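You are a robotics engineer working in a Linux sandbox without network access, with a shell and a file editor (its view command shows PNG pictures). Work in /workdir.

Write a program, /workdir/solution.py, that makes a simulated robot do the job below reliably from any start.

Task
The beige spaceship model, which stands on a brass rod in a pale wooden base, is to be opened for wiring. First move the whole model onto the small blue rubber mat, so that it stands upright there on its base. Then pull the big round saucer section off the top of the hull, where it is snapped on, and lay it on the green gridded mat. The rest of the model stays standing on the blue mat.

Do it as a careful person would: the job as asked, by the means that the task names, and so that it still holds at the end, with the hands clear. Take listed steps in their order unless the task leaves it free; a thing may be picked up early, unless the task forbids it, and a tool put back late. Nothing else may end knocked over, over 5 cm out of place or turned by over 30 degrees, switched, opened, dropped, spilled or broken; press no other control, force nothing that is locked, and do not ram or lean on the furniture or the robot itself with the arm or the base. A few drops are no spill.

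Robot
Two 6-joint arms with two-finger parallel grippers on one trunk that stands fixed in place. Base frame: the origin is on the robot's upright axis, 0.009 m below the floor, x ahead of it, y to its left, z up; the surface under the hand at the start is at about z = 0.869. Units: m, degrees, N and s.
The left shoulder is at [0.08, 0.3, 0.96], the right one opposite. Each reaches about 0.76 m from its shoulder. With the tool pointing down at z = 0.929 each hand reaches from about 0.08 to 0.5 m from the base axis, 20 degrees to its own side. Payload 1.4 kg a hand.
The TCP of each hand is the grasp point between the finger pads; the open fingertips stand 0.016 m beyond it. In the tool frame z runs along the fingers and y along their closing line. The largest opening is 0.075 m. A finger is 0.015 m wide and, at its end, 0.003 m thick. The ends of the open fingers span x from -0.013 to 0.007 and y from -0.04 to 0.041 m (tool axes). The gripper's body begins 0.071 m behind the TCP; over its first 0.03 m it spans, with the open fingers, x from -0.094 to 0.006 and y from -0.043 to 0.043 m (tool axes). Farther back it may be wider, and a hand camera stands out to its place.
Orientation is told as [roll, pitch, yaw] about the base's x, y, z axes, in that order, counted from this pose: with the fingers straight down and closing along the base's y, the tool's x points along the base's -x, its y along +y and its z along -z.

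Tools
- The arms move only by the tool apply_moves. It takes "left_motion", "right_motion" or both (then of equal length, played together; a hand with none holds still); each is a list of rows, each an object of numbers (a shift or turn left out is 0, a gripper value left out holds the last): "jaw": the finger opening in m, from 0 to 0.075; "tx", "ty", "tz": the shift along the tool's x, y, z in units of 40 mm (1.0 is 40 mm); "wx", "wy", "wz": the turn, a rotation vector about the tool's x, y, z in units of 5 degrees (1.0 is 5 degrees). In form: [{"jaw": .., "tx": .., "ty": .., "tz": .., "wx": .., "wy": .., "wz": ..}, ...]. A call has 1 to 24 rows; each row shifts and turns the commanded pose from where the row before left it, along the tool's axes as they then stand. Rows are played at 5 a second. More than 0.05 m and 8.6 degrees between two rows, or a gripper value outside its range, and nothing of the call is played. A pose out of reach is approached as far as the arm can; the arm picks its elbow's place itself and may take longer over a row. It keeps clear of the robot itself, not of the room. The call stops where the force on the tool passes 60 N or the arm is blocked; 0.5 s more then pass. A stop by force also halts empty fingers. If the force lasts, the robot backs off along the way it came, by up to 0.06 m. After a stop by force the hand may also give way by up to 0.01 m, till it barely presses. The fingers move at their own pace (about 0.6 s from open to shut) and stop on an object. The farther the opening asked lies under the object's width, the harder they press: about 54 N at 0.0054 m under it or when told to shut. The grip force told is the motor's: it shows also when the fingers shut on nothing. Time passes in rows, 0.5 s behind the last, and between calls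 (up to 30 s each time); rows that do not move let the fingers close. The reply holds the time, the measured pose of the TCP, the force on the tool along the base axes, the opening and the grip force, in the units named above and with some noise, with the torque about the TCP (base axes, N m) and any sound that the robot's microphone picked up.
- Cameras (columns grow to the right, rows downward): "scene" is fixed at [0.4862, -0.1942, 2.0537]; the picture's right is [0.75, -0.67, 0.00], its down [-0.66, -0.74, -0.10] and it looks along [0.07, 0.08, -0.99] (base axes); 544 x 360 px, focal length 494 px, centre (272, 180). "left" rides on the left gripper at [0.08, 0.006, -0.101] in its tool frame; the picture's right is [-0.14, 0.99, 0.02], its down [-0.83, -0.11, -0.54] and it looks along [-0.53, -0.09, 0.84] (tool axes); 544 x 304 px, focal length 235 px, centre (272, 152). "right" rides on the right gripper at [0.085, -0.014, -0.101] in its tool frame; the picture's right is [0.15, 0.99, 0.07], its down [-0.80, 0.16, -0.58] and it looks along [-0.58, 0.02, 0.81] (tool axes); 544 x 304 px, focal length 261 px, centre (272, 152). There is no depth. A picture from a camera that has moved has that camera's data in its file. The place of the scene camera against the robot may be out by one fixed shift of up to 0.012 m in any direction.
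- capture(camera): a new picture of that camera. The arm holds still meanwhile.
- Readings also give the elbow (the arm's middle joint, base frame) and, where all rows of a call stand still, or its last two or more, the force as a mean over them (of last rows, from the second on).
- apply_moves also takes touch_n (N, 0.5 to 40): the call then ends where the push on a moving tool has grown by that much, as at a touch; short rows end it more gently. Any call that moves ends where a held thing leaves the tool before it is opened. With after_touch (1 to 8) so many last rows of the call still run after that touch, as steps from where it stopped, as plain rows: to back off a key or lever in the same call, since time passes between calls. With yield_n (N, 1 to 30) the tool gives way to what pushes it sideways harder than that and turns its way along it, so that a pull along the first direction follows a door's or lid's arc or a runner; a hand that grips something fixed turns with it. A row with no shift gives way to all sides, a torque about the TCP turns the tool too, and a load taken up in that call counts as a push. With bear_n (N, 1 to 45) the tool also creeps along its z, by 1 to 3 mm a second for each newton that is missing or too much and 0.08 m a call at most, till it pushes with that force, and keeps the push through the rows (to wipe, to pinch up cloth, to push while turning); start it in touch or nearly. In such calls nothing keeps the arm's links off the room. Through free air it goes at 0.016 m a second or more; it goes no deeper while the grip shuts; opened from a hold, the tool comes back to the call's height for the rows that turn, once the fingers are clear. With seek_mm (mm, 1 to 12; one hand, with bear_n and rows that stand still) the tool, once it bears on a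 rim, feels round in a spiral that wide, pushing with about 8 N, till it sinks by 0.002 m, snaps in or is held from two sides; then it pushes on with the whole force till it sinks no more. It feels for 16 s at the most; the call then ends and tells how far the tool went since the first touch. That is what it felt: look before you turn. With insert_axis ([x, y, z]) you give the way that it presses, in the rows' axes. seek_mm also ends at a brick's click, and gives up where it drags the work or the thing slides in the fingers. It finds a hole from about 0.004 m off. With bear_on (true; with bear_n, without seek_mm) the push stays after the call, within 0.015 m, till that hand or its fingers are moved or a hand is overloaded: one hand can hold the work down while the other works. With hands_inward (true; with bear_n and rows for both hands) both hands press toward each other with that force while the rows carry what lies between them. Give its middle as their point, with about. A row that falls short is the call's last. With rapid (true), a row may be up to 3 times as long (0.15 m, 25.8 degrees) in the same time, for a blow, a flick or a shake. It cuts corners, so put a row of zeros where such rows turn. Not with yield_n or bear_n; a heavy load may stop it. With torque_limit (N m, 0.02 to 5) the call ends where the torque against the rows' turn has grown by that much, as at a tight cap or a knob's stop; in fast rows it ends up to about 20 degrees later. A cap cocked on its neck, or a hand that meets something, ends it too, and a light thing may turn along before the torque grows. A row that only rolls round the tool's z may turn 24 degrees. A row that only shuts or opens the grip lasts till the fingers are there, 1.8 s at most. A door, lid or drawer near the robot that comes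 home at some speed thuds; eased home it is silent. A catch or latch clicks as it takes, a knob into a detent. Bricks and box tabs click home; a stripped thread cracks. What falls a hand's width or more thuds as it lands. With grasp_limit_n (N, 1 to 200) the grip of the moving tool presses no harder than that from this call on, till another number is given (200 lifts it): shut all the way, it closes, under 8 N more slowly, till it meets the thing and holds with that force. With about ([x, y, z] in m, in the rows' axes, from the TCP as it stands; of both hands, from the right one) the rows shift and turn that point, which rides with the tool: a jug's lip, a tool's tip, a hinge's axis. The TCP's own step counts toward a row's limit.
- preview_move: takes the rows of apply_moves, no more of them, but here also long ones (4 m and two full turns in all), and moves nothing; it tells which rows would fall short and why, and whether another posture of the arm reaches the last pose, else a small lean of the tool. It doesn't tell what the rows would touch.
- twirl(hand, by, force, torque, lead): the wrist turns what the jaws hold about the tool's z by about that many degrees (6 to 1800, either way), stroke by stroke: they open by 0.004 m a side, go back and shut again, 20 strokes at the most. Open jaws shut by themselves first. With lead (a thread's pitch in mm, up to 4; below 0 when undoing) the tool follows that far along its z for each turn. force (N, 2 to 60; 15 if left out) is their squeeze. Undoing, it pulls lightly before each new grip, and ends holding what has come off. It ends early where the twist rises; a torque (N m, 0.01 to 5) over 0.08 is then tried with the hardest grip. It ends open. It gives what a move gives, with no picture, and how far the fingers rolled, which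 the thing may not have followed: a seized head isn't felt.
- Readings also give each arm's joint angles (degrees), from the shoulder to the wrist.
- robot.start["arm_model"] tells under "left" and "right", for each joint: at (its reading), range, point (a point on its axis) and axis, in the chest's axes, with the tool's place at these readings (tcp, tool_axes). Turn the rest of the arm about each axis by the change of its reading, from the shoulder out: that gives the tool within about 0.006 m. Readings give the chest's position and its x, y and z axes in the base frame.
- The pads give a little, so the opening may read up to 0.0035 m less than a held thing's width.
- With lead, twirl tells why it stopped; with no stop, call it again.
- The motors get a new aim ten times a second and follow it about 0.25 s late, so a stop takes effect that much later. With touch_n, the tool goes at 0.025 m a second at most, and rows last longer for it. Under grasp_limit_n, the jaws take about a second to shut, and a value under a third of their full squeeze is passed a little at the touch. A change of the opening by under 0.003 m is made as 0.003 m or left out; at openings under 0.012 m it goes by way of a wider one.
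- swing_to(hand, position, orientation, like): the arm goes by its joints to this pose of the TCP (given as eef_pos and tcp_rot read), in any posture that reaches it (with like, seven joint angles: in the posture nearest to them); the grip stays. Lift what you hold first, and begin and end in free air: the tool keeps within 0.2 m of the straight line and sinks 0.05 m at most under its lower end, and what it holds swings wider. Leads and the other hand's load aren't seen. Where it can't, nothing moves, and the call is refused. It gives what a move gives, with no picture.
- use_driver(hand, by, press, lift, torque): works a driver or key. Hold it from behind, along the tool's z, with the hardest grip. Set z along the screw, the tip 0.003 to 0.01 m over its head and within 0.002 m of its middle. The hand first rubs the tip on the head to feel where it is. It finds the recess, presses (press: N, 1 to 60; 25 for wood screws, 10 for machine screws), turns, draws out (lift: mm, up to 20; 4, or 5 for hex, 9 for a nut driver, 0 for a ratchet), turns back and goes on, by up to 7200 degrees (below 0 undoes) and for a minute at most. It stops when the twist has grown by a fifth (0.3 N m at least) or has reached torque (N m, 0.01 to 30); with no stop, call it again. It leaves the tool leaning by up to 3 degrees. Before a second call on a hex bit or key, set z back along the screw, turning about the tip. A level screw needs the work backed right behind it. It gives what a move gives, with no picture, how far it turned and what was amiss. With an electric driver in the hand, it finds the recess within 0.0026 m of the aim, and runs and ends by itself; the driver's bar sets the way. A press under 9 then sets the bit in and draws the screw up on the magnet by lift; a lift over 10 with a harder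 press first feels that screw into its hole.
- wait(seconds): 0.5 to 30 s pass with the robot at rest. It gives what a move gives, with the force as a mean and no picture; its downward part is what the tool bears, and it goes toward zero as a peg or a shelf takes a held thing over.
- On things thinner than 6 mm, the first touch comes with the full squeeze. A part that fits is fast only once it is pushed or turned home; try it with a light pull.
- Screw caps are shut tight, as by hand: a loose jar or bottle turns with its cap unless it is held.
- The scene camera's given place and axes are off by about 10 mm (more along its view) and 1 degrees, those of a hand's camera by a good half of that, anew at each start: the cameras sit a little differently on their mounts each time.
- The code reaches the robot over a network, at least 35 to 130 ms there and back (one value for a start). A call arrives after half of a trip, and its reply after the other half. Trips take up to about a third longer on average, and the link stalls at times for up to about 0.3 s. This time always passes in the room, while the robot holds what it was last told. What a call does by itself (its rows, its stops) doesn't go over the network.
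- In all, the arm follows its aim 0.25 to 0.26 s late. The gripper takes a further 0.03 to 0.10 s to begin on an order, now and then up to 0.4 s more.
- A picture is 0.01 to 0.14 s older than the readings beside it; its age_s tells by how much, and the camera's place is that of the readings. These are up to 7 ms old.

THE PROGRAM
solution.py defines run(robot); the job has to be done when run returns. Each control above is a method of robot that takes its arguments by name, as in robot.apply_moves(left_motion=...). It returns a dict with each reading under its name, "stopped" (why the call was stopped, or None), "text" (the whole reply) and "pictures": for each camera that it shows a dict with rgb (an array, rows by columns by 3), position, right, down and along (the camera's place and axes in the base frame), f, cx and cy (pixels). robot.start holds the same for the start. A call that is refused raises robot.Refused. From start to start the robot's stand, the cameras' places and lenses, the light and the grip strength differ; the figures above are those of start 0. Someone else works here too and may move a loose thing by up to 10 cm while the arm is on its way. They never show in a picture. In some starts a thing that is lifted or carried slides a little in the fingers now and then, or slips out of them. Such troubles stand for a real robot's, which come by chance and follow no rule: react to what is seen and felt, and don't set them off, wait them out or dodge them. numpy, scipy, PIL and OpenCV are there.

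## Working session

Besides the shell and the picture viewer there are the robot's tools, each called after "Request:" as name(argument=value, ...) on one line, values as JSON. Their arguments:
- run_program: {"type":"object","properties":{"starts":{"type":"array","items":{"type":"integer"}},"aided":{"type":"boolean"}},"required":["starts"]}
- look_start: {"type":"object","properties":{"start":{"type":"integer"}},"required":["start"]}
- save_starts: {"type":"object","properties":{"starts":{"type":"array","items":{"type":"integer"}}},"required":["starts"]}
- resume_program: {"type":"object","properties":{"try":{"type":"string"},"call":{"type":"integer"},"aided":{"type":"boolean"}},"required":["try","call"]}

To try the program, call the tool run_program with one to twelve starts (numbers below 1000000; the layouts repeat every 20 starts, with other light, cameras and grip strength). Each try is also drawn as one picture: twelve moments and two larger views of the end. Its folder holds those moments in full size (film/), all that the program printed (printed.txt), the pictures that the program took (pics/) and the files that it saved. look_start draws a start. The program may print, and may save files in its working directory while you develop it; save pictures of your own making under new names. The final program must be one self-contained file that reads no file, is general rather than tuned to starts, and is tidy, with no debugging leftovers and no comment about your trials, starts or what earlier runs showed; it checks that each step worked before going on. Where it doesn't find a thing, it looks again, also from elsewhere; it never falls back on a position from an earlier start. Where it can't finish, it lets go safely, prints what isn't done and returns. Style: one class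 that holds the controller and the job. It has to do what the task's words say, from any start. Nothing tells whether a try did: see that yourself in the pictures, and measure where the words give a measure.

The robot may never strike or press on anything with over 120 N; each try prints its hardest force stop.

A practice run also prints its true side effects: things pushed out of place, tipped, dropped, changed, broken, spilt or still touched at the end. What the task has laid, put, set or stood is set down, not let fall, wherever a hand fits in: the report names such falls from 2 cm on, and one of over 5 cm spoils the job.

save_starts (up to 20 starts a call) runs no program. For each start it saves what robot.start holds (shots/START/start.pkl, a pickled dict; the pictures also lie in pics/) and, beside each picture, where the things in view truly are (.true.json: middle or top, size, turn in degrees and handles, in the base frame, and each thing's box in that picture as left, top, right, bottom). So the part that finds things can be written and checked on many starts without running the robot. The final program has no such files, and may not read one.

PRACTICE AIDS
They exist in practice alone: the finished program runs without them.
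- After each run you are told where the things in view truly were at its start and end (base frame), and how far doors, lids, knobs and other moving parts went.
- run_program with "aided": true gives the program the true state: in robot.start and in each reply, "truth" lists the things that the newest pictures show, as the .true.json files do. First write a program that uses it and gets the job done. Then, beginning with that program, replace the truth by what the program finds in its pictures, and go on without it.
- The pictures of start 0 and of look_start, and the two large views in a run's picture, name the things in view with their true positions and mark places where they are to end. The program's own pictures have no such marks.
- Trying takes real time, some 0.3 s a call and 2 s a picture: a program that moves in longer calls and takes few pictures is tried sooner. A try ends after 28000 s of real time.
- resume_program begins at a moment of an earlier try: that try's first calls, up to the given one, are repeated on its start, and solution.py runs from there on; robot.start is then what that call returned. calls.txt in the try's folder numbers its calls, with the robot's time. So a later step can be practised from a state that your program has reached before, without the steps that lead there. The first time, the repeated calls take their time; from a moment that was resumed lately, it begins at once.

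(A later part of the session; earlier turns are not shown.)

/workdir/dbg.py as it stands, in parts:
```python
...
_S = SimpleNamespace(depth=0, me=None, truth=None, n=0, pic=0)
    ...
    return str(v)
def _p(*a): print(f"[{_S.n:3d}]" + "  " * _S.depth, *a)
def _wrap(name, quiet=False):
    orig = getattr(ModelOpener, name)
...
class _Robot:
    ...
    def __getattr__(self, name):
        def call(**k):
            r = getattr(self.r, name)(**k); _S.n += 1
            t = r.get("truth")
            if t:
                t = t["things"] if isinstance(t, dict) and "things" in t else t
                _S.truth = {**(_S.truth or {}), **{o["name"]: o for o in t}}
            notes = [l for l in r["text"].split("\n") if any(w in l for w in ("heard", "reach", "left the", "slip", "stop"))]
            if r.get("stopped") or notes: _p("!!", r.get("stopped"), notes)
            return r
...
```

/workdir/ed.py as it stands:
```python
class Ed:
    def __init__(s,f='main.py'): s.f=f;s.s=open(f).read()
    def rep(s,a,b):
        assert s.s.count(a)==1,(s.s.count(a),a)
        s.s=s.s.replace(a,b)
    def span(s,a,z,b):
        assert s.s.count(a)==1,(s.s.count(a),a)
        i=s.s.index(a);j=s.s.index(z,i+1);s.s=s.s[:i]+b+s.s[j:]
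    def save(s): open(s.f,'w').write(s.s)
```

View /workdir/runs/014_start0/film.png

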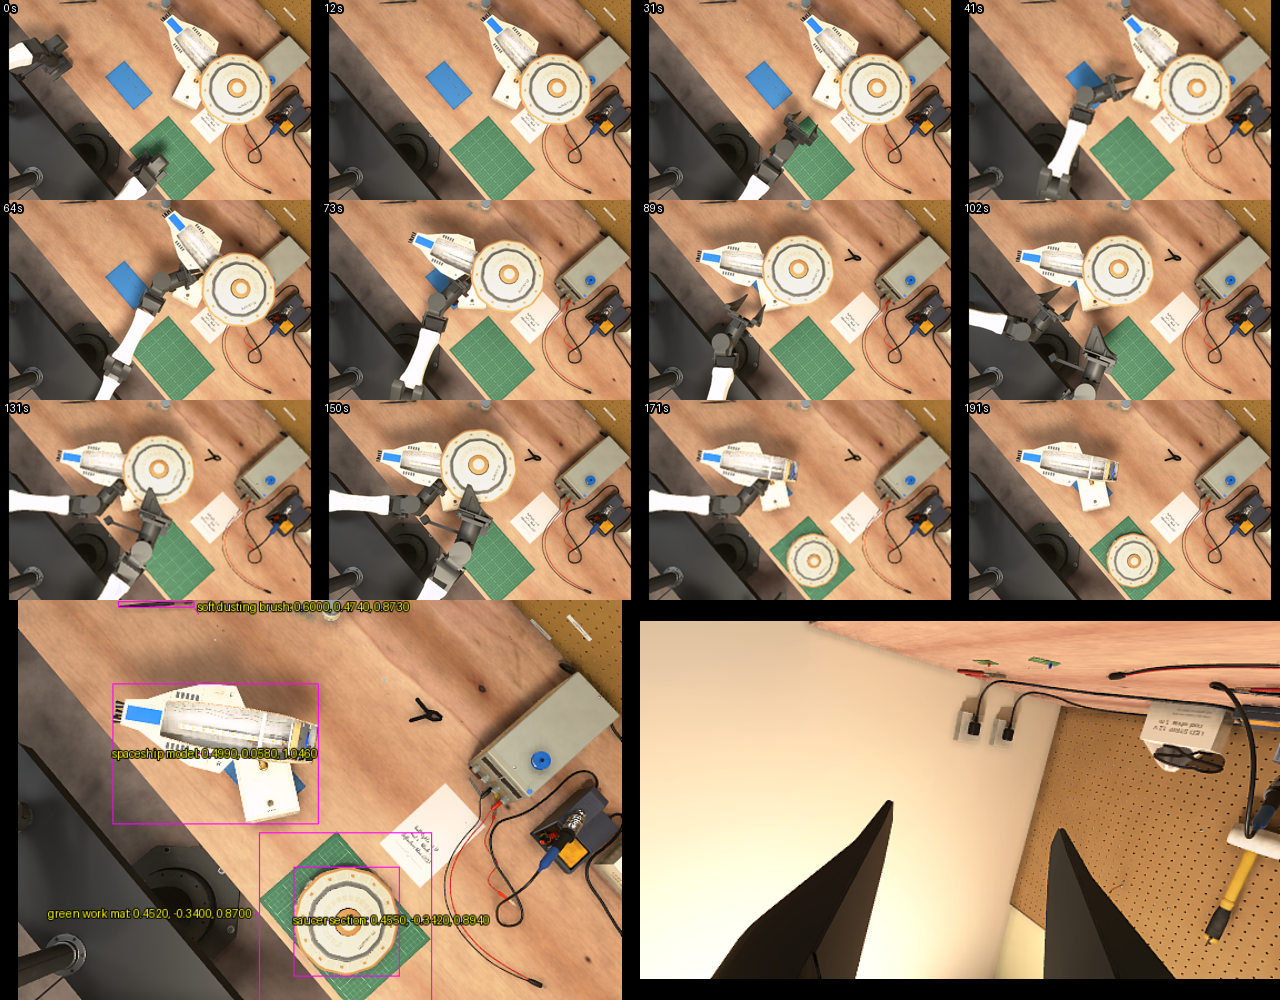

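```bash
cd /workdir; grep -v -e Warning -e '^  ' runs/014_start0/printed.txt | cut -c1-190 | grep -v settle
```

```text
[  1] move left T[0.306 0.298 0.962][-179.6    0.2  179.4] 0.040 -> True err[-2. -1. -4.][-0.   0.8 -0.1] F[ 0.4  1.2 -2.4] w0.075 g0.0
[  1] park left
[  2]   travel left [-50. -45. 145.  10.  90.   0.] -> True err[ 0. -1. -1.][-0.1  0.5 -0.1] F[0.1 0.3 0.6] w0.075 g0.0
[  2] =park -> True 
[  2] calibrate left
[  3]   fit H[0.244 0.518 1.03 ]az50 dip20.3 share 0.90 moved[-6. -7. -8.][ 0.  -0.1  0.1] 
[  3] =calibrate -> None 
[  4] move right T[ 0.306 -0.302  0.962][-179.7    0.1  179.9] 0.040 -> True err[-2. -1. -4.][ 0.   0.6 -0.1] F[2.8 0.9 0.3] w0.075 g0.1
[  4] park right
[  5]   travel right [-50. -45. 145.  10.  90.   0.] -> True err[ 1. -1. -1.][0.1 0.2 0.1] F[ 0.4 -0.4  2.9] w0.075 g0.0
[  5] =park -> True 
[  5] calibrate right
[  6]   fit H[ 0.247 -0.528  1.047]az-50 dip20.2 share 0.91 moved[-3.  1.  8.][-0.  -0.  -0.3] 
[  6] =calibrate -> None 
[  6] survey (model)
[  7]     search T[ 0.74  -0.143  0.832][ -0.9   0.5 -90.5] share 0.79
[  7]   see_model scene ns -> True T[ 0.74  -0.143  0.862][  0.    0.  -90.5] bench 0.8620 vs true [-10.  12.  -6.] yaw -90.0 tilt 0 foot [0.869, 1.214]
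[  7]   see_mat blue scene ns -> True [ 0.51   0.037 89.108  1.002]
[  7]   see_mat green scene ns -> True [ 0.436 -0.328 90.     1.   ]
[  7] =survey -> None 
[  7] look_closely left
[  8]   travel left [33. 22. 87. -1. 90.  0.] -> True err[-2.  1.  2.][-0.1  0.2  0.3] F[-3.5  2.  -1.8] w0.075 g0.0
[  9]     fit T[ 0.74  -0.142  0.862][ -0.    0.  -90.5] share 0.79 moved[-0.  0. -0.][0. 0. 0.] vs true [-10.  12.  -7.] yaw -90.0 tilt 0 foot [0.869, 1.214]
[  9]   see_model scene ns -> True T[ 0.74  -0.142  0.862][  0.    0.  -90.5] bench 0.8620 vs true [-10.  12.  -7.] yaw -90.0 tilt 0 foot [0.869, 1.214]
[ 10]     fit T[ 0.747 -0.169  0.876][  0.   -2.5 -92.7] share 0.78 moved[ 12. -10.   8.][-2.5  0.1 -2.2] 
[ 10]   register left -> H[-0.131 -0.204  0.197]az60 dip19.4 T[ 0.758 -0.151  0.863][  0.    0.  -90.5] bench 0.8630 vs true [ 8.  3. -6.] yaw -90.0 tilt 0 foot [0.869, 1.214] dq[-0.1  0.   
[ 10] =look_closely -> None 
[ 10] park left
[ 11]   travel left [-50. -45. 145.  10.  90.   0.] -> True err[ 0. -1.  3.][ 0.5 -0.1  0.1] F[0.4 2.  2.3] w0.075 g0.0
[ 11] =park -> True 
[ 11] look_closely right
[ 12]   travel right [ 12.   2. 112.  -6.  90.   0.] -> True err[-3. -3. -4.][ 0.2  0.8 -0.2] F[-3.3 -2.2 -0.9] w0.075 g0.1
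[ 13]     fit T[ 0.758 -0.151  0.863][ -0.    0.  -90.5] share 0.79 moved[-0.  0.  0.][0. 0. 0.] vs true [ 8.  3. -6.] yaw -90.0 tilt 0 foot [0.869, 1.214]
[ 13]   see_model scene ns -> True T[ 0.758 -0.151  0.863][  0.    0.  -90.5] bench 0.8630 vs true [ 8.  3. -6.] yaw -90.0 tilt 0 foot [0.869, 1.214]
[ 14]     fit T[ 0.752 -0.141  0.864][  0.1   2.6 -90.7] share 0.80 moved[-6.  2. -2.][ 2.6 -0.1 -0.2] 
[ 14]   register right -> H[ 0.054 -0.214  0.199]az102 dip19.4 T[ 0.756 -0.15   0.862][  0.    0.  -90.5] bench 0.8618 vs true [ 6.  4. -7.] yaw -90.0 tilt 0 foot [0.869, 1.214] dq[-0.1  0. 
[ 14] =look_closely -> None 
[ 14] survey (model,saucer,blue mat,green mat)
[ 15]     fit T[ 0.756 -0.15   0.862][ -0.    0.  -90.5] share 0.79 moved[-0.  0. -0.][0. 0. 0.] vs true [ 6.  4. -7.] yaw -90.0 tilt 0 foot [0.869, 1.214]
[ 15]   see_model scene ns -> True T[ 0.756 -0.15   0.862][  0.    0.  -90.5] bench 0.8618 vs true [ 6.  4. -7.] yaw -90.0 tilt 0 foot [0.869, 1.214]
[ 15]   see_mat blue scene ns -> True [ 0.527  0.034 89.537  1.002]
[ 15]   see_mat green scene ns -> True [ 0.452 -0.336 90.     1.   ]
[ 15] =survey -> None 
[ 15] move_model
[ 15]   plan_carry -> (right,H[0.003 0.003 0.202]az70 dip-0.0,-50.484) 
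[ 15]   park left (T[ 0.651 -0.063  0.864][  0.    0.  -70.5],T[0.545 0.024 0.867][  0.    0.  -50.5])
[ 15]   =park -> True 
[ 15]   take right H[0.003 0.003 0.202]az70 dip-0.0 rod
[ 15]     approach right H[0.003 0.003 0.202]az70 dip-0.0 0.034
[ 16]       travel right [ 30.  36.  84. -30. 140.   2.] -> True err[-2. -3. -0.][-0.4  0.5  0.2] F[-5.3 -3.3 -0.9] w0.075 g0.0
[ 17]         fit T[ 0.756 -0.15   0.861][ -0.    0.  -90.5] share 0.78 moved[ 0.  0. -0.][ 0.  0. -0.] vs true [ 6.  4. -7.] yaw -90.0 tilt 0 foot [0.869, 1.214]
[ 17]       see_model scene ns -> True T[ 0.756 -0.15   0.861][  0.    0.  -90.5] bench 0.8618 vs true [ 6.  4. -7.] yaw -90.0 tilt 0 foot [0.869, 1.214]
[ 18]         fit T[ 0.76  -0.154  0.864][ -0.3  -0.3 -90.4] share 0.75 moved[ 5. -3.  3.][-0.3  0.3  0.1] 
[ 18]       register right -> H[-0.039 -0.117  0.199]az70 dip0.2 T[ 0.756 -0.15   0.862][  0.    0.  -90.5] bench 0.8626 vs true [ 6.  4. -6.] yaw -90.0 tilt 0 foot [0.869, 1.214] dq[ 0.5  0
[ 19]       set_jaw right 0.034 -> None err[-2. -3. -0.][-0.2  0.5  0.2] F[-3.9 -3.2 -0.3] w0.0339 g0.0
[ 20]       move right H[ 0.647 -0.11   1.064]az-20 dip-0.0 0.012 -> True err[-3. -1.  4.][ 0.4 -0.4  0. ] F[-5.6 -2.3 -0.9] w0.0339 g0.0
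[ 22]         fit T[ 0.755 -0.153  0.864][ -0.4  -0.  -90.7] share 0.77 moved[ 1. -3.  2.][-0.   0.4 -0.2] 
[ 22]       register right -> H[-0.042 -0.111  0.199]az70 dip-0.3 T[ 0.755 -0.15   0.863][  0.    0.  -90.5] bench 0.8629 vs true [ 6.  5. -6.] yaw -90.0 tilt 0 foot [0.869, 1.214] dq[ 0.6  
[ 23]       move right H[ 0.712 -0.135  1.065]az-20 dip-0.0 0.012 -> True err[ 0. -0.  3.][ 0.  -0.4 -0.1] F[-7.3 -2.7 -1.5] w0.0339 g0.0
[ 24]         fit T[ 0.753 -0.153  0.86 ][  0.1  -0.5 -89.6] share 0.81 moved[-3. -2. -3.][-0.5 -0.1  0.9] 
[ 24]       register right -> H[-0.017 -0.041  0.207]az69 dip-0.0 T[ 0.755 -0.149  0.862][  0.    0.  -90.5] bench 0.8626 vs true [ 6.  5. -6.] yaw -90.0 tilt 0 foot [0.869, 1.214] dq[ 0.7  
[ 25]       move right H[ 0.759 -0.152  1.064]az-20 dip-0.0 0.012 -> True err[-0.  1.  2.][ 0.  -0.3 -0.2] F[-7.9 -2.6 -1.2] w0.0339 g0.0
[ 28]         fit T[ 0.754 -0.15   0.862][ -0.3  -0.2 -90.5] share 0.80 moved[-1. -0.  0.][-0.2  0.3  0. ] 
[ 28]       register right -> H[0.002 0.005 0.196]az70 dip0.3 T[ 0.755 -0.149  0.862][  0.    0.  -90.5] bench 0.8627 vs true [ 6.  5. -6.] yaw -90.0 tilt 0 foot [0.869, 1.214] dq[ 0.7  0.2 
[ 28]     =approach -> True 
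[ 29]     set_jaw right 0.000 40 -> None err[ 0. -1. -5.][-1.2  1.1  0.2] F[13.2  6.3  2.9] w0.0099 g33.8
[ 29]   =take -> True 
[ 29]   carry right -50.484
[ 29]     lift right
[ 30]       bear right 5.000 -> True err[ 0. -1. -2.][-1.1  0.5  0.3] F[ 8.1  3.4 -3.4] w0.0099 g33.1
[ 31]       bear right 6.000 -> True err[ 0. -0. -0.][-0.4  0.4  0.2] F[-1.4  0.  -5. ] w0.0099 g32.7
[ 32]       bear right 7.000 -> True err[1. 0. 1.][-0.3 -0.4  0.2] F[-2.1 -1.4 -5.5] w0.0099 g33.7
[ 33]       bear right 8.000 -> True err[ 2. -0.  8.][ 1.1 -2.1  0.2] F[13.6  5.3 -4.5] w0.0099 g33.6
[ 34]       move right H[ 0.759 -0.152  1.091]az-20 dip-0.0 0.006 6.500 -> True err[ 0. -0.  4.][ 0.6 -0.6  0.2] F[-8.7 -2.4 -7.4] w0.0099 g33.3
[ 34]     =lift -> True 
[ 36]     fit T[ 0.758 -0.144  0.894][  0.6   1.7 -91.2] share 0.74 moved[ 0. -1. -1.][ 0.2  0.9 -0.4] vs true [ 6.  4. -5.] yaw -91.0 tilt 2 foot [0.894, 1.253]
[ 36]     see_mat blue scene ns -> True [ 0.526  0.035 89.537  1.002]
[ 37]     move right H[ 0.69  -0.093  1.087]az-7 dip0.0 0.012 -> True err[  4.  -1. -18.][-0.6  1.5 -0.2] F[ 7.5  2.4 -5.7] w0.0099 g33.5
[ 39]     fit T[ 0.683 -0.087  0.884][ -0.6   1.1 -77.6] share 0.75 moved[ 2.  0. -4.][ 0.3  1.1 -0.3] vs true [ 6.  6. -7.] yaw -77.0 tilt 1 foot [0.888, 1.242]
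[ 39]     see_mat blue scene ns -> True [ 0.526  0.035 89.537  1.002]
[ 40]     move right H[ 0.62  -0.034  1.087]az6 dip0.2 0.012 -> True err[-1. -1. -2.][-0.1  0.3 -0.5] F[ 1.1 -0.5 -6.1] w0.0099 g33.1
[ 41]     fit T[ 0.607 -0.031  0.885][ -1.7   1.  -64.8] share 0.76 moved[ 0.  2. -4.][-0.2  1.8 -0.4] vs true [ 3.  7. -8.] yaw -65.0 tilt 1 foot [0.889, 1.242]
[ 41]     see_mat blue scene ns -> True [ 0.526  0.035 89.537  1.002]
[ 42]     move right H[0.55  0.025 1.087]az20 dip0.5 0.012 -> True err[-1. -1. -0.][ 0.1 -0.1 -0.2] F[ 5.   4.  -6.5] w0.0099 g33.9
[ 43]     fit T[0.54  0.028 0.885][ -1.3   0.7 -51.1] share 0.77 moved[ 1.  6. -5.][-0.4  1.6 -0.4] vs true [ 3.  9. -8.] yaw -51.0 tilt 1 foot [0.891, 1.242]
[ 43]     see_mat blue scene ns -> True [ 0.526  0.035 89.537  1.002]
[ 44]     move right H[0.55  0.025 1.063]az20 dip0.5 0.004 -> True err[-3. -3. 14.][ 0.7 -0.8 -0.2] F[ 0.2 -0.8 -3.8] w0.0099 g32.9
[ 44]   =carry -> None 
[ 44]   let_go right
[ 45]     bear right 0.000 -> True err[-0. -2.  1.][ 0.1  0.2 -0.1] F[-2.7 -1.3  1.1] w0.0099 g33.4
[ 46]     set_jaw right 0.034 24 -> None err[-1. -2.  1.][ 0.1  0.2 -0.2] F[0.1 1.  0.4] w0.0339 g0.0
[ 47]     move right H[ 0.437 -0.016  1.063]az20 dip0.5 0.015 -> True err[  2.  -2. -11.][-1.   1.3  0. ] F[3.2 1.7 0.3] w0.0339 g0.0
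[ 48]     set_jaw right 0.075 -> None err[  2.  -2. -10.][-1.   1.2  0.1] F[ 3.1  2.  -0.2] w0.075 g0.0
[ 48]   =let_go -> None 
[ 48] =move_model -> None 
[ 48] survey (model,saucer,blue mat,green mat)
[ 49]     fit T[0.541 0.029 0.865][ -0.2   0.1 -50.9] share 0.80 moved[-4.  4. -3.][-0.1  0.2 -0.4] vs true [ 4. 10. -8.] yaw -51.0 tilt 0 foot [0.873, 1.219]
[ 49]   see_model scene ns -> True T[0.541 0.029 0.865][  0.    0.  -50.9] bench 0.8627 vs true [ 4. 10. -8.] yaw -51.0 tilt 0 foot [0.873, 1.219]
[ 49]   see_mat blue scene ns -> True [ 0.526  0.035 89.537  1.002]
[ 49]   see_mat green scene ns -> True [ 0.452 -0.335 90.     1.   ]
[ 49] =survey -> None 
[ 49] open_model
[ 50]   travel right [  5. -20. 118.  -9.  65.  92.] -> True err[-2. -1. -5.][-0.1  1.  -0.3] F[-1.7  0.6 -1.4] w0.075 g0.0
[ 50]   take left H[0.007 0.008 0.202]az60 dip-0.0 rod
[ 50]     approach left H[0.007 0.008 0.202]az60 dip-0.0 0.034
[ 52]       travel left [ 56.  11. 118. -40. 153.   1.] -> True err[0. 1. 5.][-0.9 -0.5 -0.1] F[0.6 0.5 1.4] w0.075 g0.3
[ 53]         fit T[0.541 0.029 0.865][ -0.1   0.1 -50.9] share 0.82 moved[ 0.  0. -0.][0.  0.2 0. ] vs true [ 4. 10. -9.] yaw -51.0 tilt 0 foot [0.873, 1.219]
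[ 53]       see_model scene ns -> True T[0.541 0.029 0.865][  0.    0.  -50.9] bench 0.8627 vs true [ 4. 10. -9.] yaw -51.0 tilt 0 foot [0.873, 1.219]
[ 54]         fit T[0.541 0.023 0.865][ -0.3   0.5 -50.7] share 0.72 moved[ 2. -8.  1.][0.2 0.6 0.3] 
[ 54]       register left -> H[-0.061 -0.092  0.207]az60 dip-0.9 T[0.54  0.027 0.865][  0.    0.  -50.9] bench 0.8632 vs true [ 3.  8. -8.] yaw -51.0 tilt 0 foot [0.873, 1.219] dq[ 0.5 -0.  
[ 55]       set_jaw left 0.034 -> None err[-0.  1.  4.][-0.4 -0.3 -0.1] F[0.4 0.3 1.4] w0.0339 g0.0
[ 56]       move left H[0.432 0.008 1.067]az9 dip-0.0 0.012 -> True err[-1.  3.  1.][-0.1 -0.  -0.1] F[-1.6  4.1  0. ] w0.0339 g0.1
[ 57]         fit T[0.541 0.026 0.867][ -0.2   0.4 -50.5] share 0.72 moved[ 2. -2.  2.][0.2 0.4 0.5] 
[ 57]       register left -> H[-0.059 -0.095  0.201]az59 dip-0.4 T[0.54  0.027 0.865][  0.    0.  -50.9] bench 0.8635 vs true [ 2.  8. -8.] yaw -51.0 tilt 0 foot [0.873, 1.219] dq[ 0.6  0.  
[ 58]       move left H[0.501 0.019 1.067]az9 dip-0.0 0.012 -> True err[-4.  1.  1.][-0.1 -0.3  0.1] F[-4.2  2.5  0.4] w0.0339 g0.1
[ 60]         fit T[0.537 0.028 0.865][ -0.3   0.1 -50.2] share 0.77 moved[-2.  1.  0.][-0.1  0.3  0.7] 
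[ 60]       register left -> H[-0.015 -0.035  0.202]az59 dip-0.5 T[0.539 0.027 0.866][  0.    0.  -50.9] bench 0.8636 vs true [ 2.  7. -8.] yaw -51.0 tilt 0 foot [0.873, 1.219] dq[ 0.7  0.  
[ 61]       move left H[0.55  0.026 1.068]az9 dip-0.0 0.012 -> True err[1. 0. 3.][-0.  -0.2  0.1] F[-4.1  2.7 -1.2] w0.0339 g0.0
[ 64]         fit T[0.534 0.026 0.868][ -1.3   0.4 -52.7] share 0.79 moved[-1.  0.  2.][-0.4  1.3 -1.8] 
[ 64]       register left -> H[0.008 0.009 0.202]az62 dip-1.4 T[0.539 0.027 0.866][  0.    0.  -50.9] bench 0.8639 vs true [ 2.  8. -8.] yaw -51.0 tilt 0 foot [0.873, 1.219] dq[ 0.6 -0.   0.
[ 64]     =approach -> True 
[ 65]     set_jaw left 0.000 40 -> None err[2. 0. 2.][-1.6 -0.3  0.2] F[-0.8 -0.7  0.6] w0.0087 g38.7
[ 65]   =take -> True 
[ 65]   take right H[ 0.1   -0.071  0.368]az80 dip-0.0 saucer
[ 65]     approach right H[ 0.1   -0.071  0.368]az80 dip-0.0 0.075
[ 66]       travel right [  4. -20. 118.  -8.  64.  92.] -> True err[-0.  0. -4.][-0.1  0.8 -0.4] F[-2.3  1.  -1.9] w0.075 g0.0
[ 67]         fit T[0.534 0.023 0.869][ -1.1   0.9 -51.5] share 0.86 moved[ 2. -2.  5.][-0.1  1.4 -0.6] 
[ 67]       register right -> H[ 0.077 -0.189  0.358]az80 dip-0.5 T[0.539 0.026 0.866][  0.    0.  -50.9] bench 0.8645 vs true [ 1.  7. -7.] yaw -51.0 tilt 0 foot [0.873, 1.22] dq[ 0.6 -0.  
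[ 68]       set_jaw right 0.075 -> None err[-0.  0. -4.][-0.1  0.8 -0.4] F[-2.4  1.  -2.3] w0.075 g0.0
[ 69]       move right H[ 0.442 -0.155  1.234]az29 dip-0.0 0.012 -> True err[-2.  0. -2.][-0.1 -0.1 -0.4] F[-2.   1.4 -1.5] w0.075 g0.0
[ 70]         fit T[0.536 0.023 0.865][ -0.8   0.1 -51.5] share 0.87 moved[-0.  0.  1.][-0.4  0.7 -0.6] 
[ 70]       register right -> H[ 0.079 -0.19   0.365]az80 dip-0.9 T[0.539 0.026 0.867][  0.    0.  -50.9] bench 0.8647 vs true [ 1.  7. -7.] yaw -51.0 tilt 0 foot [0.873, 1.22] dq[ 0.6 -0.1 
[ 71]       move right H[ 0.503 -0.121  1.235]az29 dip-0.0 0.012 -> True err[-2. -3. -3.][-0.1  0.4 -0.1] F[-3.9 -0.7 -3.3] w0.075 g0.1
[ 73]         fit T[0.533 0.025 0.867][ -0.6   0.3 -51.1] share 0.84 moved[-2.  0.  1.][-0.2  0.7 -0.2] 
[ 73]       register right -> H[ 0.094 -0.118  0.365]az80 dip-0.4 T[0.539 0.026 0.867][  0.    0.  -50.9] bench 0.8648 vs true [ 0.  7. -7.] yaw -51.0 tilt 0 foot [0.873, 1.22] dq[ 0.6 -0.  
[ 74]       move right H[ 0.547 -0.096  1.235]az29 dip-0.0 0.012 -> True err[0. 0. 0.][ 0.1 -0.1  0.1] F[-4.  -1.1 -2.2] w0.075 g0.0
[ 75]         fit T[0.542 0.024 0.867][  0.4  -0.5 -49.9] share 0.79 moved[ 2. -1.  0.][-0.1 -0.6  1. ] 
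[ 75]       register right -> H[ 0.098 -0.071  0.368]az79 dip0.3 T[0.539 0.026 0.867][  0.    0.  -50.9] bench 0.8647 vs true [ 0.  7. -7.] yaw -51.0 tilt 0 foot [0.873, 1.22] dq[ 0.6 -0.1  
[ 75]     =approach -> True 
[ 76]     set_jaw right 0.000 24 -> None err[1. 1. 1.][ 0.1 -0.1  0.1] F[-3.1 -1.1  0.9] w0.0252 g20.0
[ 76]   =take -> True 
[ 76]   pull right
[ 77]     bear left -9.000 -> True err[ 1. -1. -2.][-1.3 -0.   0.1] F[-1.5 -0.1  9.3] w0.0087 g38.1
[ 78]     bear right 4.000 -> True err[0. 1. 2.][ 0.2 -0.3  0.1] F[-2.6 -1.1 -1.3] w0.0252 g20.1
[ 79]     bear right 5.500 -> True err[0. 1. 3.][ 0.2 -0.4  0.1] F[-3.6 -1.5 -3.4] w0.0252 g19.9
[ 80]       !! None ['heard: pop']
[ 80]     bear right 7.000 -> True err[-4. -1. 41.][ 2.6 -7.7 -0. ] F[-0.7 -0.2 -4.1] w0.0252 g19.8
[ 81]     move right H[ 0.546 -0.096  1.284]az29 dip0.1 -> True err[0. 1. 0.][0.3 0.  0.2] F[-4.8 -1.  -5.2] w0.0252 g20.1
[ 82]     bear left 0.000 -> True err[ 1. -1.  2.][-1.8 -0.4  0.4] F[0.1 0.8 0.7] w0.0087 g38.2
[ 82]   =pull -> True 
[ 82]   lay right H[-0.014 -0.07   0.   ]az80 dip-0.1
[ 83]     see_mat green scene ns -> True [ 0.45  -0.338 90.     1.   ]
[ 83]     plan_lay right -> H[ 0.382 -0.347  0.923]az8 dip22.0 
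[ 84]     move right H[ 0.382 -0.347  1.253]az8 dip0.1 0.020 -> True err[ 4. -2. -0.][-0.1  0.3 -0.2] F[ 1.6 -1.1  1.3] w0.0252 g19.7
[ 85]     move right H[ 0.382 -0.347  0.983]az8 dip22.0 0.018 -> True err[ 3. -2.  4.][-0.  -0.1 -0.1] F[-0.4 -1.4  0.3] w0.0234 g20.9
[ 87]     fit T[ 0.446 -0.347  0.956][-24.8   5.1 -74.4] share 0.85 moved[-0. -6.  6.][ 0.1  2.7 -1.5] 
[ 87]     see_mat green scene ns -> True [ 0.45  -0.338 90.     1.   ]
[ 88]     move right H[ 0.385 -0.338  0.983]az8 dip22.0 0.012 -> True err[ 0. -0. -2.][0.1 0.5 0.3] F[ 1.  -1.9 -0.3] w0.0234 g20.8
[ 89]     fit T[ 0.45  -0.337  0.958][-25.2   4.4 -74.6] share 0.86 moved[-0. -4.  9.][-0.3  3.  -2. ] 
[ 89]     see_mat green scene ns -> True [ 0.45  -0.338 90.     1.   ]
[ 90]     move right H[ 0.385 -0.338  0.923]az8 dip22.0 0.005 0.000 -> True err[3. 0. 8.][-0.6 -1.8  0.2] F[-0.6  0.   4.5] w0.0213 g20.5
[ 91]     set_jaw right 0.040 24 -> None err[2. 0. 4.][-0.5 -0.7  0.2] F[ 0.1 -0.2  1.4] w0.0405 g0.5
[ 92]     set_jaw right 0.062 24 -> None err[-0.  1. -0.][-0.2 -0.4  0.1] F[ 0.9 -0.1  1.7] w0.0624 g0.1
[ 93]       !! None ["right hand out of reach, approached as far as the arm can: row 11 (row 11: the arm would meet the robot's body; short by 0.003 m and 0.0 degrees)"]
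[ 93]     move right H[ 0.267 -0.355  0.923]az8 dip22.0 0.015 -> False err[0. 0. 0.][0. 0. 0.] F[ 1.5  1.3 -1.9] w0.0624 g0.0
[ 94]     move right H[ 0.27  -0.351  0.998]az8 dip22.5 -> True err[-3. -3. -2.][0.1 0.2 0.1] F[ 1.6  1.5 -1.4] w0.0624 g0.0
[ 95]     set_jaw right 0.075 -> None err[-3. -2. -1.][-0.5 -0.1  0. ] F[ 0.8 -0.1 -0.8] w0.075 g0.2
[ 95]   =lay -> None 
[ 95]   let_go left
[ 96]     set_jaw left 0.034 24 -> None err[ 1. -0.  2.][-0.9 -0.3  0.2] F[0.2 0.3 2.2] w0.0339 g0.0
[ 97]     move left H[0.432 0.007 1.067]az9 dip-0.1 0.015 -> True err[ 5. -3. -9.][ 0.6  0.8 -0.3] F[ 3.4 -3.5 -0.1] w0.0339 g0.1
[ 98]     set_jaw left 0.075 -> None err[ 5. -3. -8.][ 0.5  0.7 -0. ] F[ 2.4 -2.6 -0.8] w0.0747 g0.1
[ 98]   =let_go -> None 
[ 98] =open_model -> None 
[ 98] survey (model,saucer,blue mat,green mat)
[ 99]     fit T[0.54  0.025 0.869][ -0.1  -0.1 -51.1] share 0.77 moved[ 1. -1.  2.][-0.1  0.  -0.1] vs true [ 2.  6. -5.] yaw -51.0 tilt 0 foot [0.873, 1.219]
[ 99]   see_model scene ns -> True T[0.54  0.025 0.869][  0.    0.  -51.1] bench 0.8647 vs true [ 2.  6. -5.] yaw -51.0 tilt 0 foot [0.873, 1.219]
[ 99]     fit T[ 0.452 -0.345  0.88 ][ 1.4  1.2 -0.3] share 0.92 moved[ -3. -15. -12.][ 1.4  1.2 -0.3] 
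[ 99]   see_saucer scene ns -> True T[ 0.452 -0.345  0.88 ][ 1.4  1.2 -0.3]
[ 99]   see_mat blue scene ns -> True [ 0.524  0.032 89.537  1.002]
[ 99]   see_mat green scene ns -> True [ 0.45  -0.338 90.     1.   ]
[ 99] =survey -> None 
[ 99] park right
[100]   travel right [-50. -45. 145.  10.  90.   0.] -> True err[-5.  1. -3.][ 0.5  0.1 -0.2] F[1.2 0.5 0.2] w0.075 g0.0
[100] =park -> True 
[100] park left
[102]   travel left [-50. -45. 145.  10.  90.   0.] -> True err[ 0. -1.  0.][-0.1  0.3 -0. ] F[1.1 0.4 3.6] w0.0747 g0.1
[102] =park -> True 
True True
time 190.8
```

```bash
cd /workdir && python3 - <<'E'
from ed import Ed
e=Ed('dbg.py')
e.rep('''def _p(*a): print(f"[{_S.n:3d}]" + "  " * _S.depth, *a)''','''def _p(*a):
    with open("log.txt", "a") as f: print(f"[{_S.n:3d}]" + " " * _S.depth, *a, file=f)''')
e.rep('''                _S.truth = {**(_S.truth or {}), **{o["name"]: o for o in t}}''','''                for o in t:
                    old = (_S.truth or {}).get(o["name"])
                    if old and "centre" in o and "centre" in old and np.linalg.norm(np.subtract(o["centre"], old["centre"])) > 0.008 and not any(w in o["name"] for w in ("tape", "wire")):
                        _p("TRUTH moved", o["name"], old["centre"], o["centre"], "yaw", o.get("yaw"), "tilt", o.get("tilt"), o.get("foot_top_z"))
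                _S.truth = {**(_S.truth or {}), **{o["name"]: o for o in t}}''')
e.save()
E
cat main.py dbg.py > solution.py; ls runs/014_start0 | head -20
```

```text
calls.txt
film
film.png
fit_003_01.jpg
fit_006_02.jpg
fit_007_03.jpg
fit_009_04.jpg
fit_010_05.jpg
fit_013_06.jpg
fit_014_07.jpg
fit_015_08.jpg
fit_017_09.jpg
fit_018_10.jpg
fit_022_11.jpg
fit_024_12.jpg
fit_028_13.jpg
fit_036_14.jpg
fit_039_15.jpg
fit_041_16.jpg
fit_043_17.jpg
```

Request:
run_program(starts=[1,2,3,5,6,7,8,10], aided=true)

```text
start 1: the program ran to its end; ended at 250 s after 155 calls; force stops 0; side effects: none; picture: runs/015_start1/film.png
truly, at the start (base frame, m): spaceship model middle [0.73, 0.219, 1.032], turned -84.0 degrees; soldering mat top [0.497, 0.322, 0.862], turned -78.0 degrees; silicone soldering mat middle [0.497, 0.322, 0.862], turned -84.0 degrees; green work mat middle [0.466, -0.054, 0.861], turned -84.0 degrees; barrel plug middle [0.725, -0.4, 0.865], turned -149.0 degrees; blue led board middle [0.663, -0.518, 0.865], turned -62.0 degrees; black lead middle [0.719, -0.171, 0.863]; red lead middle [0.73, -0.174, 0.864]; long crocodile clip middle [0.753, -0.27, 0.862], turned -126.0 degrees; red clip lead middle [0.807, -0.17, 0.863]; wiring note middle [0.732, -0.017, 0.86], its own corners [[0.624, 0.036, 0.86], [0.64, -0.093, 0.86], [0.839, -0.069, 0.86], [0.823, 0.06, 0.86]], 100% lying open; red led board middle [0.68, -0.644, 0.865], turned -84.0 degrees
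truly, at the end (base frame, m): spaceship model middle [0.481, 0.357, 1.037], turned -61.0 degrees; strip of masking tape middle [0.432, 0.459, 1.207], turned -61.0 degrees; fine enamelled wire middle [0.488, 0.315, 1.045]; silicone soldering mat middle [0.498, 0.326, 0.862], turned -83.0 degrees; soft dusting brush middle [0.525, 0.798, 0.864], turned -86.0 degrees; blue led board middle [0.663, -0.518, 0.865], turned -62.0 degrees
truly, parts that move: fine current knob turns from 0 (shut) to 300 (open) degrees: 0 at the start, 0 to 0 on the way, 0 at the end; current knob turns from 0 (shut) to 300 (open) degrees: 150 at the start, 150 to 150 on the way, 150 at the end; fine voltage knob turns from 0 (shut) to 300 (open) degrees: 0 at the start, 0 to 0 on the way, 0 at the end; voltage knob turns from 0 (shut) to 300 (open) degrees: 0 at the start, 0 to 0 on the way, 0 at the end; clamp lever turns from 0 (shut) to 42 (open) degrees: -0 at the start, -0 to -0 on the way, -0 at the end
True True
time 249.7

start 2: the program ran to its end; ended at 201 s after 113 calls; force stops 0; side effects: none; picture: runs/015_start2/film.png
truly, at the start (base frame, m): spaceship model middle [0.736, 0.116, 1.029], turned -89.0 degrees; soldering mat top [0.513, 0.239, 0.859], turned -83.0 degrees; silicone soldering mat middle [0.513, 0.239, 0.858], turned -89.0 degrees; green work mat middle [0.449, -0.133, 0.858], turned -89.0 degrees; black lead middle [0.689, -0.276, 0.859]; red lead middle [0.692, -0.289, 0.859]; long crocodile clip middle [0.698, -0.304, 0.858], turned -134.0 degrees; wiring note middle [0.717, -0.119, 0.856], its own corners [[0.615, -0.057, 0.856], [0.619, -0.187, 0.856], [0.819, -0.18, 0.856], [0.814, -0.051, 0.856]], 100% lying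 open; blue led board middle [0.631, -0.595, 0.861], turned -64.0 degrees; red clip lead middle [0.786, -0.237, 0.857]; soft dusting brush middle [0.624, 0.635, 0.86], turned -113.0 degrees; soldering iron cord middle [0.843, -0.286, 0.895]
truly, at the end (base frame, m): spaceship model middle [0.489, 0.269, 1.034], turned -50.0 degrees; strip of masking tape middle [0.421, 0.36, 1.204], turned -50.0 degrees; blue led board middle [0.631, -0.595, 0.861], turned -64.0 degrees
truly, parts that move: heat dial turns from 0 (shut) to 270 (open) degrees: 0 at the start, 0 to 0 on the way, 0 at the end; red rocker switch turns from -12 (shut) to 12 (open) degrees: -12 at the start, -12 to -12 on the way, -12 at the end; fine current knob turns from 0 (shut) to 300 (open) degrees: 0 at the start, 0 to 0 on the way, 0 at the end; current knob turns from 0 (shut) to 300 (open) degrees: 150 at the start, 150 to 150 on the way, 150 at the end; fine voltage knob turns from 0 (shut) to 300 (open) degrees: 0 at the start, 0 to 0 on the way, 0 at the end; voltage knob turns from 0 (shut) to 300 (open) degrees: 0 at the start, 0 to 0 on the way, 0 at the end; power button slides from 0 (shut) to 4 (open) mm: -0 at the start, -0 to -0 on the way, -0 at the end; clamp lever turns from 0 (shut) to 42 (open) degrees: -0 at the start, -0 to -0 on the way, -0 at the end
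True True
time 201.1

start 3: the program ran to its end; ended at 213 s after 112 calls; force stops 0; side effects: none; picture: runs/015_start3/film.png
truly, at the start (base frame, m): spaceship model middle [0.754, -0.103, 1.032], turned -89.0 degrees; soldering mat top [0.53, 0.019, 0.862], turned -83.0 degrees; green work mat middle [0.469, -0.352, 0.861], turned -89.0 degrees; soft dusting brush middle [0.634, 0.424, 0.864], turned -70.0 degrees; silicone soldering mat middle [0.53, 0.019, 0.862], turned -89.0 degrees; red paint brush middle [0.674, 0.499, 0.864], turned -60.0 degrees; wiring note middle [0.736, -0.337, 0.86], its own corners [[0.633, -0.276, 0.86], [0.639, -0.406, 0.86], [0.838, -0.398, 0.86], [0.833, -0.268, 0.86]], 100% lying open; black lead middle [0.713, -0.485, 0.864]; red lead middle [0.712, -0.505, 0.863]; sanding block middle [0.647, 0.632, 0.875], turned -89.0 degrees
truly, at the end (base frame, m): spaceship model middle [0.503, 0.052, 1.037], turned -49.0 degrees; saucer section middle [0.46, -0.358, 0.885], turned -71.0 degrees; green work mat middle [0.469, -0.352, 0.861], turned -89.0 degrees; soft dusting brush middle [0.634, 0.424, 0.864], turned -70.0 degrees; sanding block middle [0.647, 0.632, 0.875], turned -89.0 degrees; red paint brush middle [0.674, 0.499, 0.864], turned -60.0 degrees
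truly, parts that move: fine current knob turns from 0 (shut) to 300 (open) degrees: 0 at the start, 0 to 0 on the way, 0 at the end; current knob turns from 0 (shut) to 300 (open) degrees: 150 at the start, 150 to 150 on the way, 150 at the end; fine voltage knob turns from 0 (shut) to 300 (open) degrees: 0 at the start, 0 to 0 on the way, 0 at the end; voltage knob turns from 0 (shut) to 300 (open) degrees: 0 at the start, 0 to 0 on the way, 0 at the end; clamp lever turns from 0 (shut) to 42 (open) degrees: -0 at the start, -0 to -0 on the way, -0 at the end
True True
time 212.7

start 5: the program ran to its end; ended at 191 s after 104 calls; force stops 0; side effects: none; picture: runs/015_start5/film.png
truly, at the start (base frame, m): spaceship model middle [0.749, 0.19, 1.034], turned -88.0 degrees; soldering mat top [0.525, 0.31, 0.865], turned -82.0 degrees; silicone soldering mat middle [0.525, 0.31, 0.864], turned -88.0 degrees; green work mat middle [0.467, -0.062, 0.863], turned -88.0 degrees; red lead middle [0.718, -0.204, 0.865]; black lead middle [0.714, -0.19, 0.865]; long clip jaw middle [0.743, -0.214, 0.868], turned to -0.0 degrees (shut 0.0, open 22.0); long crocodile clip middle [0.755, -0.209, 0.864], turned -156.0 degrees; wiring note middle [0.734, -0.045, 0.862], its own corners [[0.631, 0.015, 0.862], [0.637, -0.115, 0.862], [0.837, -0.104, 0.862], [0.83, 0.025, 0.862]], 100% lying open; red clip lead middle [0.796, -0.135, 0.863]
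truly, at the end (base frame, m): spaceship model middle [0.499, 0.337, 1.039], turned -53.0 degrees; strip of masking tape middle [0.437, 0.431, 1.21], turned -53.0 degrees; fine enamelled wire middle [0.489, 0.306, 1.044]
truly, parts that move: long clip jaw turns from 0 (shut) to 22 (open) degrees: -0 at the start, -0 to -0 on the way, -0 at the end; heat dial turns from 0 (shut) to 270 (open) degrees: 0 at the start, 0 to 0 on the way, 0 at the end; fine current knob turns from 0 (shut) to 300 (open) degrees: 0 at the start, 0 to 0 on the way, 0 at the end; current knob turns from 0 (shut) to 300 (open) degrees: 150 at the start, 150 to 150 on the way, 150 at the end; fine voltage knob turns from 0 (shut) to 300 (open) degrees: 0 at the start, 0 to 0 on the way, 0 at the end; voltage knob turns from 0 (shut) to 300 (open) degrees: 0 at the start, 0 to 0 on the way, 0 at the end; earth terminal turns from 0 (shut) to 360 (open) degrees: 0 at the start, 0 to 0 on the way, 0 at the end; power button slides from 0 (shut) to 4 (open) mm: -0 at the start, -0 to -0 on the way, -0 at the end
True True
time 190.5

start 6: the program ran to its end; ended at 200 s after 109 calls; force stops 0; side effects: none; picture: runs/015_start6/film.png
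truly, at the start (base frame, m): spaceship model middle [0.716, 0.096, 1.033], turned -91.0 degrees; soldering mat top [0.497, 0.226, 0.863], turned -85.0 degrees; silicone soldering mat middle [0.497, 0.226, 0.862], turned -91.0 degrees; green work mat middle [0.422, -0.143, 0.861], turned -91.0 degrees; black lead middle [0.66, -0.29, 0.863]; red lead middle [0.662, -0.3, 0.863]; long crocodile clip middle [0.685, -0.334, 0.862], turned -135.0 degrees; wiring note middle [0.69, -0.138, 0.86], its own corners [[0.589, -0.073, 0.86], [0.59, -0.203, 0.86], [0.79, -0.202, 0.86], [0.789, -0.072, 0.86]], 100% lying open; red clip lead middle [0.738, -0.243, 0.861]; soldering iron cord middle [0.818, -0.302, 0.898]; soldering iron middle [0.842, -0.297, 1.008], turned -91.0 degrees; red paint brush middle [0.689, 0.644, 0.864], turned -94.0 degrees
truly, at the end (base frame, m): spaceship model middle [0.47, 0.247, 1.037], turned -52.0 degrees; fine yellow wire middle [0.423, 0.317, 1.116]; blue led board middle [0.575, -0.653, 0.865], turned -47.0 degrees; strip of masking tape middle [0.406, 0.34, 1.208], turned -52.0 degrees; barrel plug middle [0.639, -0.517, 0.866], turned -156.0 degrees; red led board middle [0.565, -0.755, 0.865], turned -91.0 degrees; saucer section middle [0.426, -0.144, 0.885], turned -38.0 degrees; green work mat middle [0.422, -0.143, 0.861], turned -91.0 degrees
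truly, parts that move: heat dial turns from 0 (shut) to 270 (open) degrees: 0 at the start, 0 to 0 on the way, 0 at the end; fine current knob turns from 0 (shut) to 300 (open) degrees: 0 at the start, 0 to 0 on the way, 0 at the end; current knob turns from 0 (shut) to 300 (open) degrees: 150 at the start, 150 to 150 on the way, 150 at the end; fine voltage knob turns from 0 (shut) to 300 (open) degrees: 0 at the start, 0 to 0 on the way, 0 at the end; voltage knob turns from 0 (shut) to 300 (open) degrees: 0 at the start, 0 to 0 on the way, 0 at the end; power button slides from 0 (shut) to 4 (open) mm: -0 at the start, -0 to -0 on the way, -0 at the end; clamp lever turns from 0 (shut) to 42 (open) degrees: -0 at the start, -0 to -0 on the way, -0 at the end
True True
time 199.6

start 7: the program ran to its end; ended at 213 s after 116 calls; force stops 0; side effects: none; picture: runs/015_start7/film.png
truly, at the start (base frame, m): spaceship model middle [0.749, -0.131, 1.028], turned -86.0 degrees; soldering mat top [0.521, -0.02, 0.859], turned -80.0 degrees; green work mat middle [0.477, -0.394, 0.857], turned -86.0 degrees; soft dusting brush middle [0.587, 0.397, 0.859], turned -116.0 degrees; red paint brush middle [0.669, 0.411, 0.859], turned -92.0 degrees; silicone soldering mat middle [0.521, -0.02, 0.858], turned -86.0 degrees; wiring note middle [0.743, -0.367, 0.856], its own corners [[0.637, -0.311, 0.856], [0.649, -0.44, 0.856], [0.848, -0.423, 0.856], [0.837, -0.293, 0.856]], 100% lying open; sanding block middle [0.608, 0.597, 0.87], turned -86.0 degrees; ribbed paint test plate middle [0.763, 0.441, 0.858], turned -128.0 degrees; black lead middle [0.725, -0.521, 0.859]; red lead middle [0.729, -0.531, 0.859]; red clip lead middle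 [0.793, -0.461, 0.857]; hull cover middle [0.718, 0.595, 0.86], turned -86.0 degrees; long crocodile clip middle [0.761, -0.564, 0.858], turned -89.0 degrees; wooden stirring stick middle [0.84, 0.374, 0.856], turned -21.0 degrees
truly, at the end (base frame, m): spaceship model middle [0.494, 0.005, 1.033], turned -46.0 degrees; saucer section middle [0.47, -0.397, 0.881], turned -78.0 degrees; green work mat middle [0.477, -0.394, 0.857], turned -86.0 degrees; sanding block middle [0.608, 0.597, 0.87], turned -86.0 degrees; soft dusting brush middle [0.587, 0.397, 0.859], turned -116.0 degrees
truly, parts that move: current knob turns from 0 (shut) to 300 (open) degrees: 150 at the start, 150 to 150 on the way, 150 at the end; fine voltage knob turns from 0 (shut) to 300 (open) degrees: 0 at the start, 0 to 0 on the way, 0 at the end; voltage knob turns from 0 (shut) to 300 (open) degrees: 0 at the start, 0 to 0 on the way, 0 at the end; fine current knob turns from 0 (shut) to 300 (open) degrees: 0 at the start, 0 to 0 on the way, 0 at the end; clamp lever turns from 0 (shut) to 42 (open) degrees: -0 at the start, -0 to -0 on the way, -0 at the end
True True
time 213.0

start 8: the program ran to its end; ended at 213 s after 113 calls; force stops 0; side effects: none; picture: runs/015_start8/film.png
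truly, at the start (base frame, m): spaceship model middle [0.731, -0.108, 1.038], turned -92.0 degrees; soldering mat top [0.515, 0.027, 0.868], turned -86.0 degrees; green work mat middle [0.431, -0.34, 0.867], turned -92.0 degrees; soft dusting brush middle [0.615, 0.449, 0.869], turned -84.0 degrees; silicone soldering mat middle [0.515, 0.027, 0.867], turned -92.0 degrees; red paint brush middle [0.709, 0.421, 0.869], turned -123.0 degrees; wiring note middle [0.699, -0.341, 0.865], its own corners [[0.6, -0.274, 0.865], [0.598, -0.404, 0.865], [0.798, -0.408, 0.865], [0.8, -0.278, 0.865]], 100% lying open; black lead middle [0.665, -0.493, 0.868]; red lead middle [0.671, -0.5, 0.868]; sanding block middle [0.667, 0.632, 0.88], turned -92.0 degrees; ribbed paint test plate middle [0.806, 0.456, 0.868], turned -110.0 degrees
truly, at the end (base frame, m): spaceship model middle [0.49, 0.062, 1.042], turned -55.0 degrees; saucer section middle [0.44, -0.35, 0.891], turned -69.0 degrees; green work mat middle [0.431, -0.34, 0.867], turned -92.0 degrees; soft dusting brush middle [0.615, 0.449, 0.869], turned -84.0 degrees; strip of masking tape middle [0.432, 0.16, 1.213], turned -55.0 degrees
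truly, parts that move: fine current knob turns from 0 (shut) to 300 (open) degrees: 0 at the start, 0 to 0 on the way, 0 at the end; current knob turns from 0 (shut) to 300 (open) degrees: 150 at the start, 150 to 150 on the way, 150 at the end; fine voltage knob turns from 0 (shut) to 300 (open) degrees: 0 at the start, 0 to 0 on the way, 0 at the end; voltage knob turns from 0 (shut) to 300 (open) degrees: 0 at the start, 0 to 0 on the way, 0 at the end; clamp lever turns from 0 (shut) to 42 (open) degrees: -0 at the start, -0 to -0 on the way, -0 at the end
True True
time 212.7

start 10: the program ran to its end; ended at 204 s after 109 calls; force stops 0; side effects: none; picture: runs/015_start10/film.png
truly, at the start (base frame, m): spaceship model middle [0.718, -0.039, 1.028], turned -88.0 degrees; soldering mat top [0.494, 0.082, 0.858], turned -82.0 degrees; green work mat middle [0.434, -0.29, 0.857], turned -88.0 degrees; silicone soldering mat middle [0.494, 0.082, 0.858], turned -88.0 degrees; soft dusting brush middle [0.555, 0.521, 0.859], turned -52.0 degrees; black lead middle [0.677, -0.427, 0.859]; wiring note middle [0.701, -0.273, 0.856], its own corners [[0.598, -0.213, 0.856], [0.604, -0.343, 0.856], [0.804, -0.334, 0.856], [0.798, -0.204, 0.856]], 100% lying open; red lead middle [0.68, -0.437, 0.859]; long crocodile clip middle [0.708, -0.437, 0.857], turned -112.0 degrees; red paint brush middle [0.648, 0.563, 0.859], turned -96.0 degrees; ribbed paint test plate middle [0.733, 0.531, 0.858], turned -81.0 degrees; barrel plug middle [0.665, -0.655, 0.861], turned -153.0 degrees; sanding block middle [0.606, 0.695, 0.87], turned -88.0 degrees
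truly, at the end (base frame, m): spaceship model middle [0.463, 0.112, 1.033], turned -49.0 degrees; saucer section middle [0.42, -0.294, 0.881], turned -64.0 degrees; green work mat middle [0.434, -0.29, 0.857], turned -88.0 degrees; soft dusting brush middle [0.555, 0.521, 0.859], turned -52.0 degrees; strip of masking tape middle [0.395, 0.202, 1.203], turned -49.0 degrees; sanding block middle [0.606, 0.695, 0.87], turned -88.0 degrees; red paint brush middle [0.648, 0.563, 0.859], turned -96.0 degrees; blue led board middle [0.558, -0.81, 0.86], turned -74.0 degrees
truly, parts that move: fine voltage knob turns from 0 (shut) to 300 (open) degrees: 0 at the start, 0 to 0 on the way, 0 at the end; voltage knob turns from 0 (shut) to 300 (open) degrees: 0 at the start, 0 to 0 on the way, 0 at the end; fine current knob turns from 0 (shut) to 300 (open) degrees: 0 at the start, 0 to 0 on the way, 0 at the end; current knob turns from 0 (shut) to 300 (open) degrees: 150 at the start, 150 to 150 on the way, 150 at the end; clamp lever turns from 0 (shut) to 42 (open) degrees: -0 at the start, -0 to -0 on the way, -0 at the end
True True
time 203.7
```

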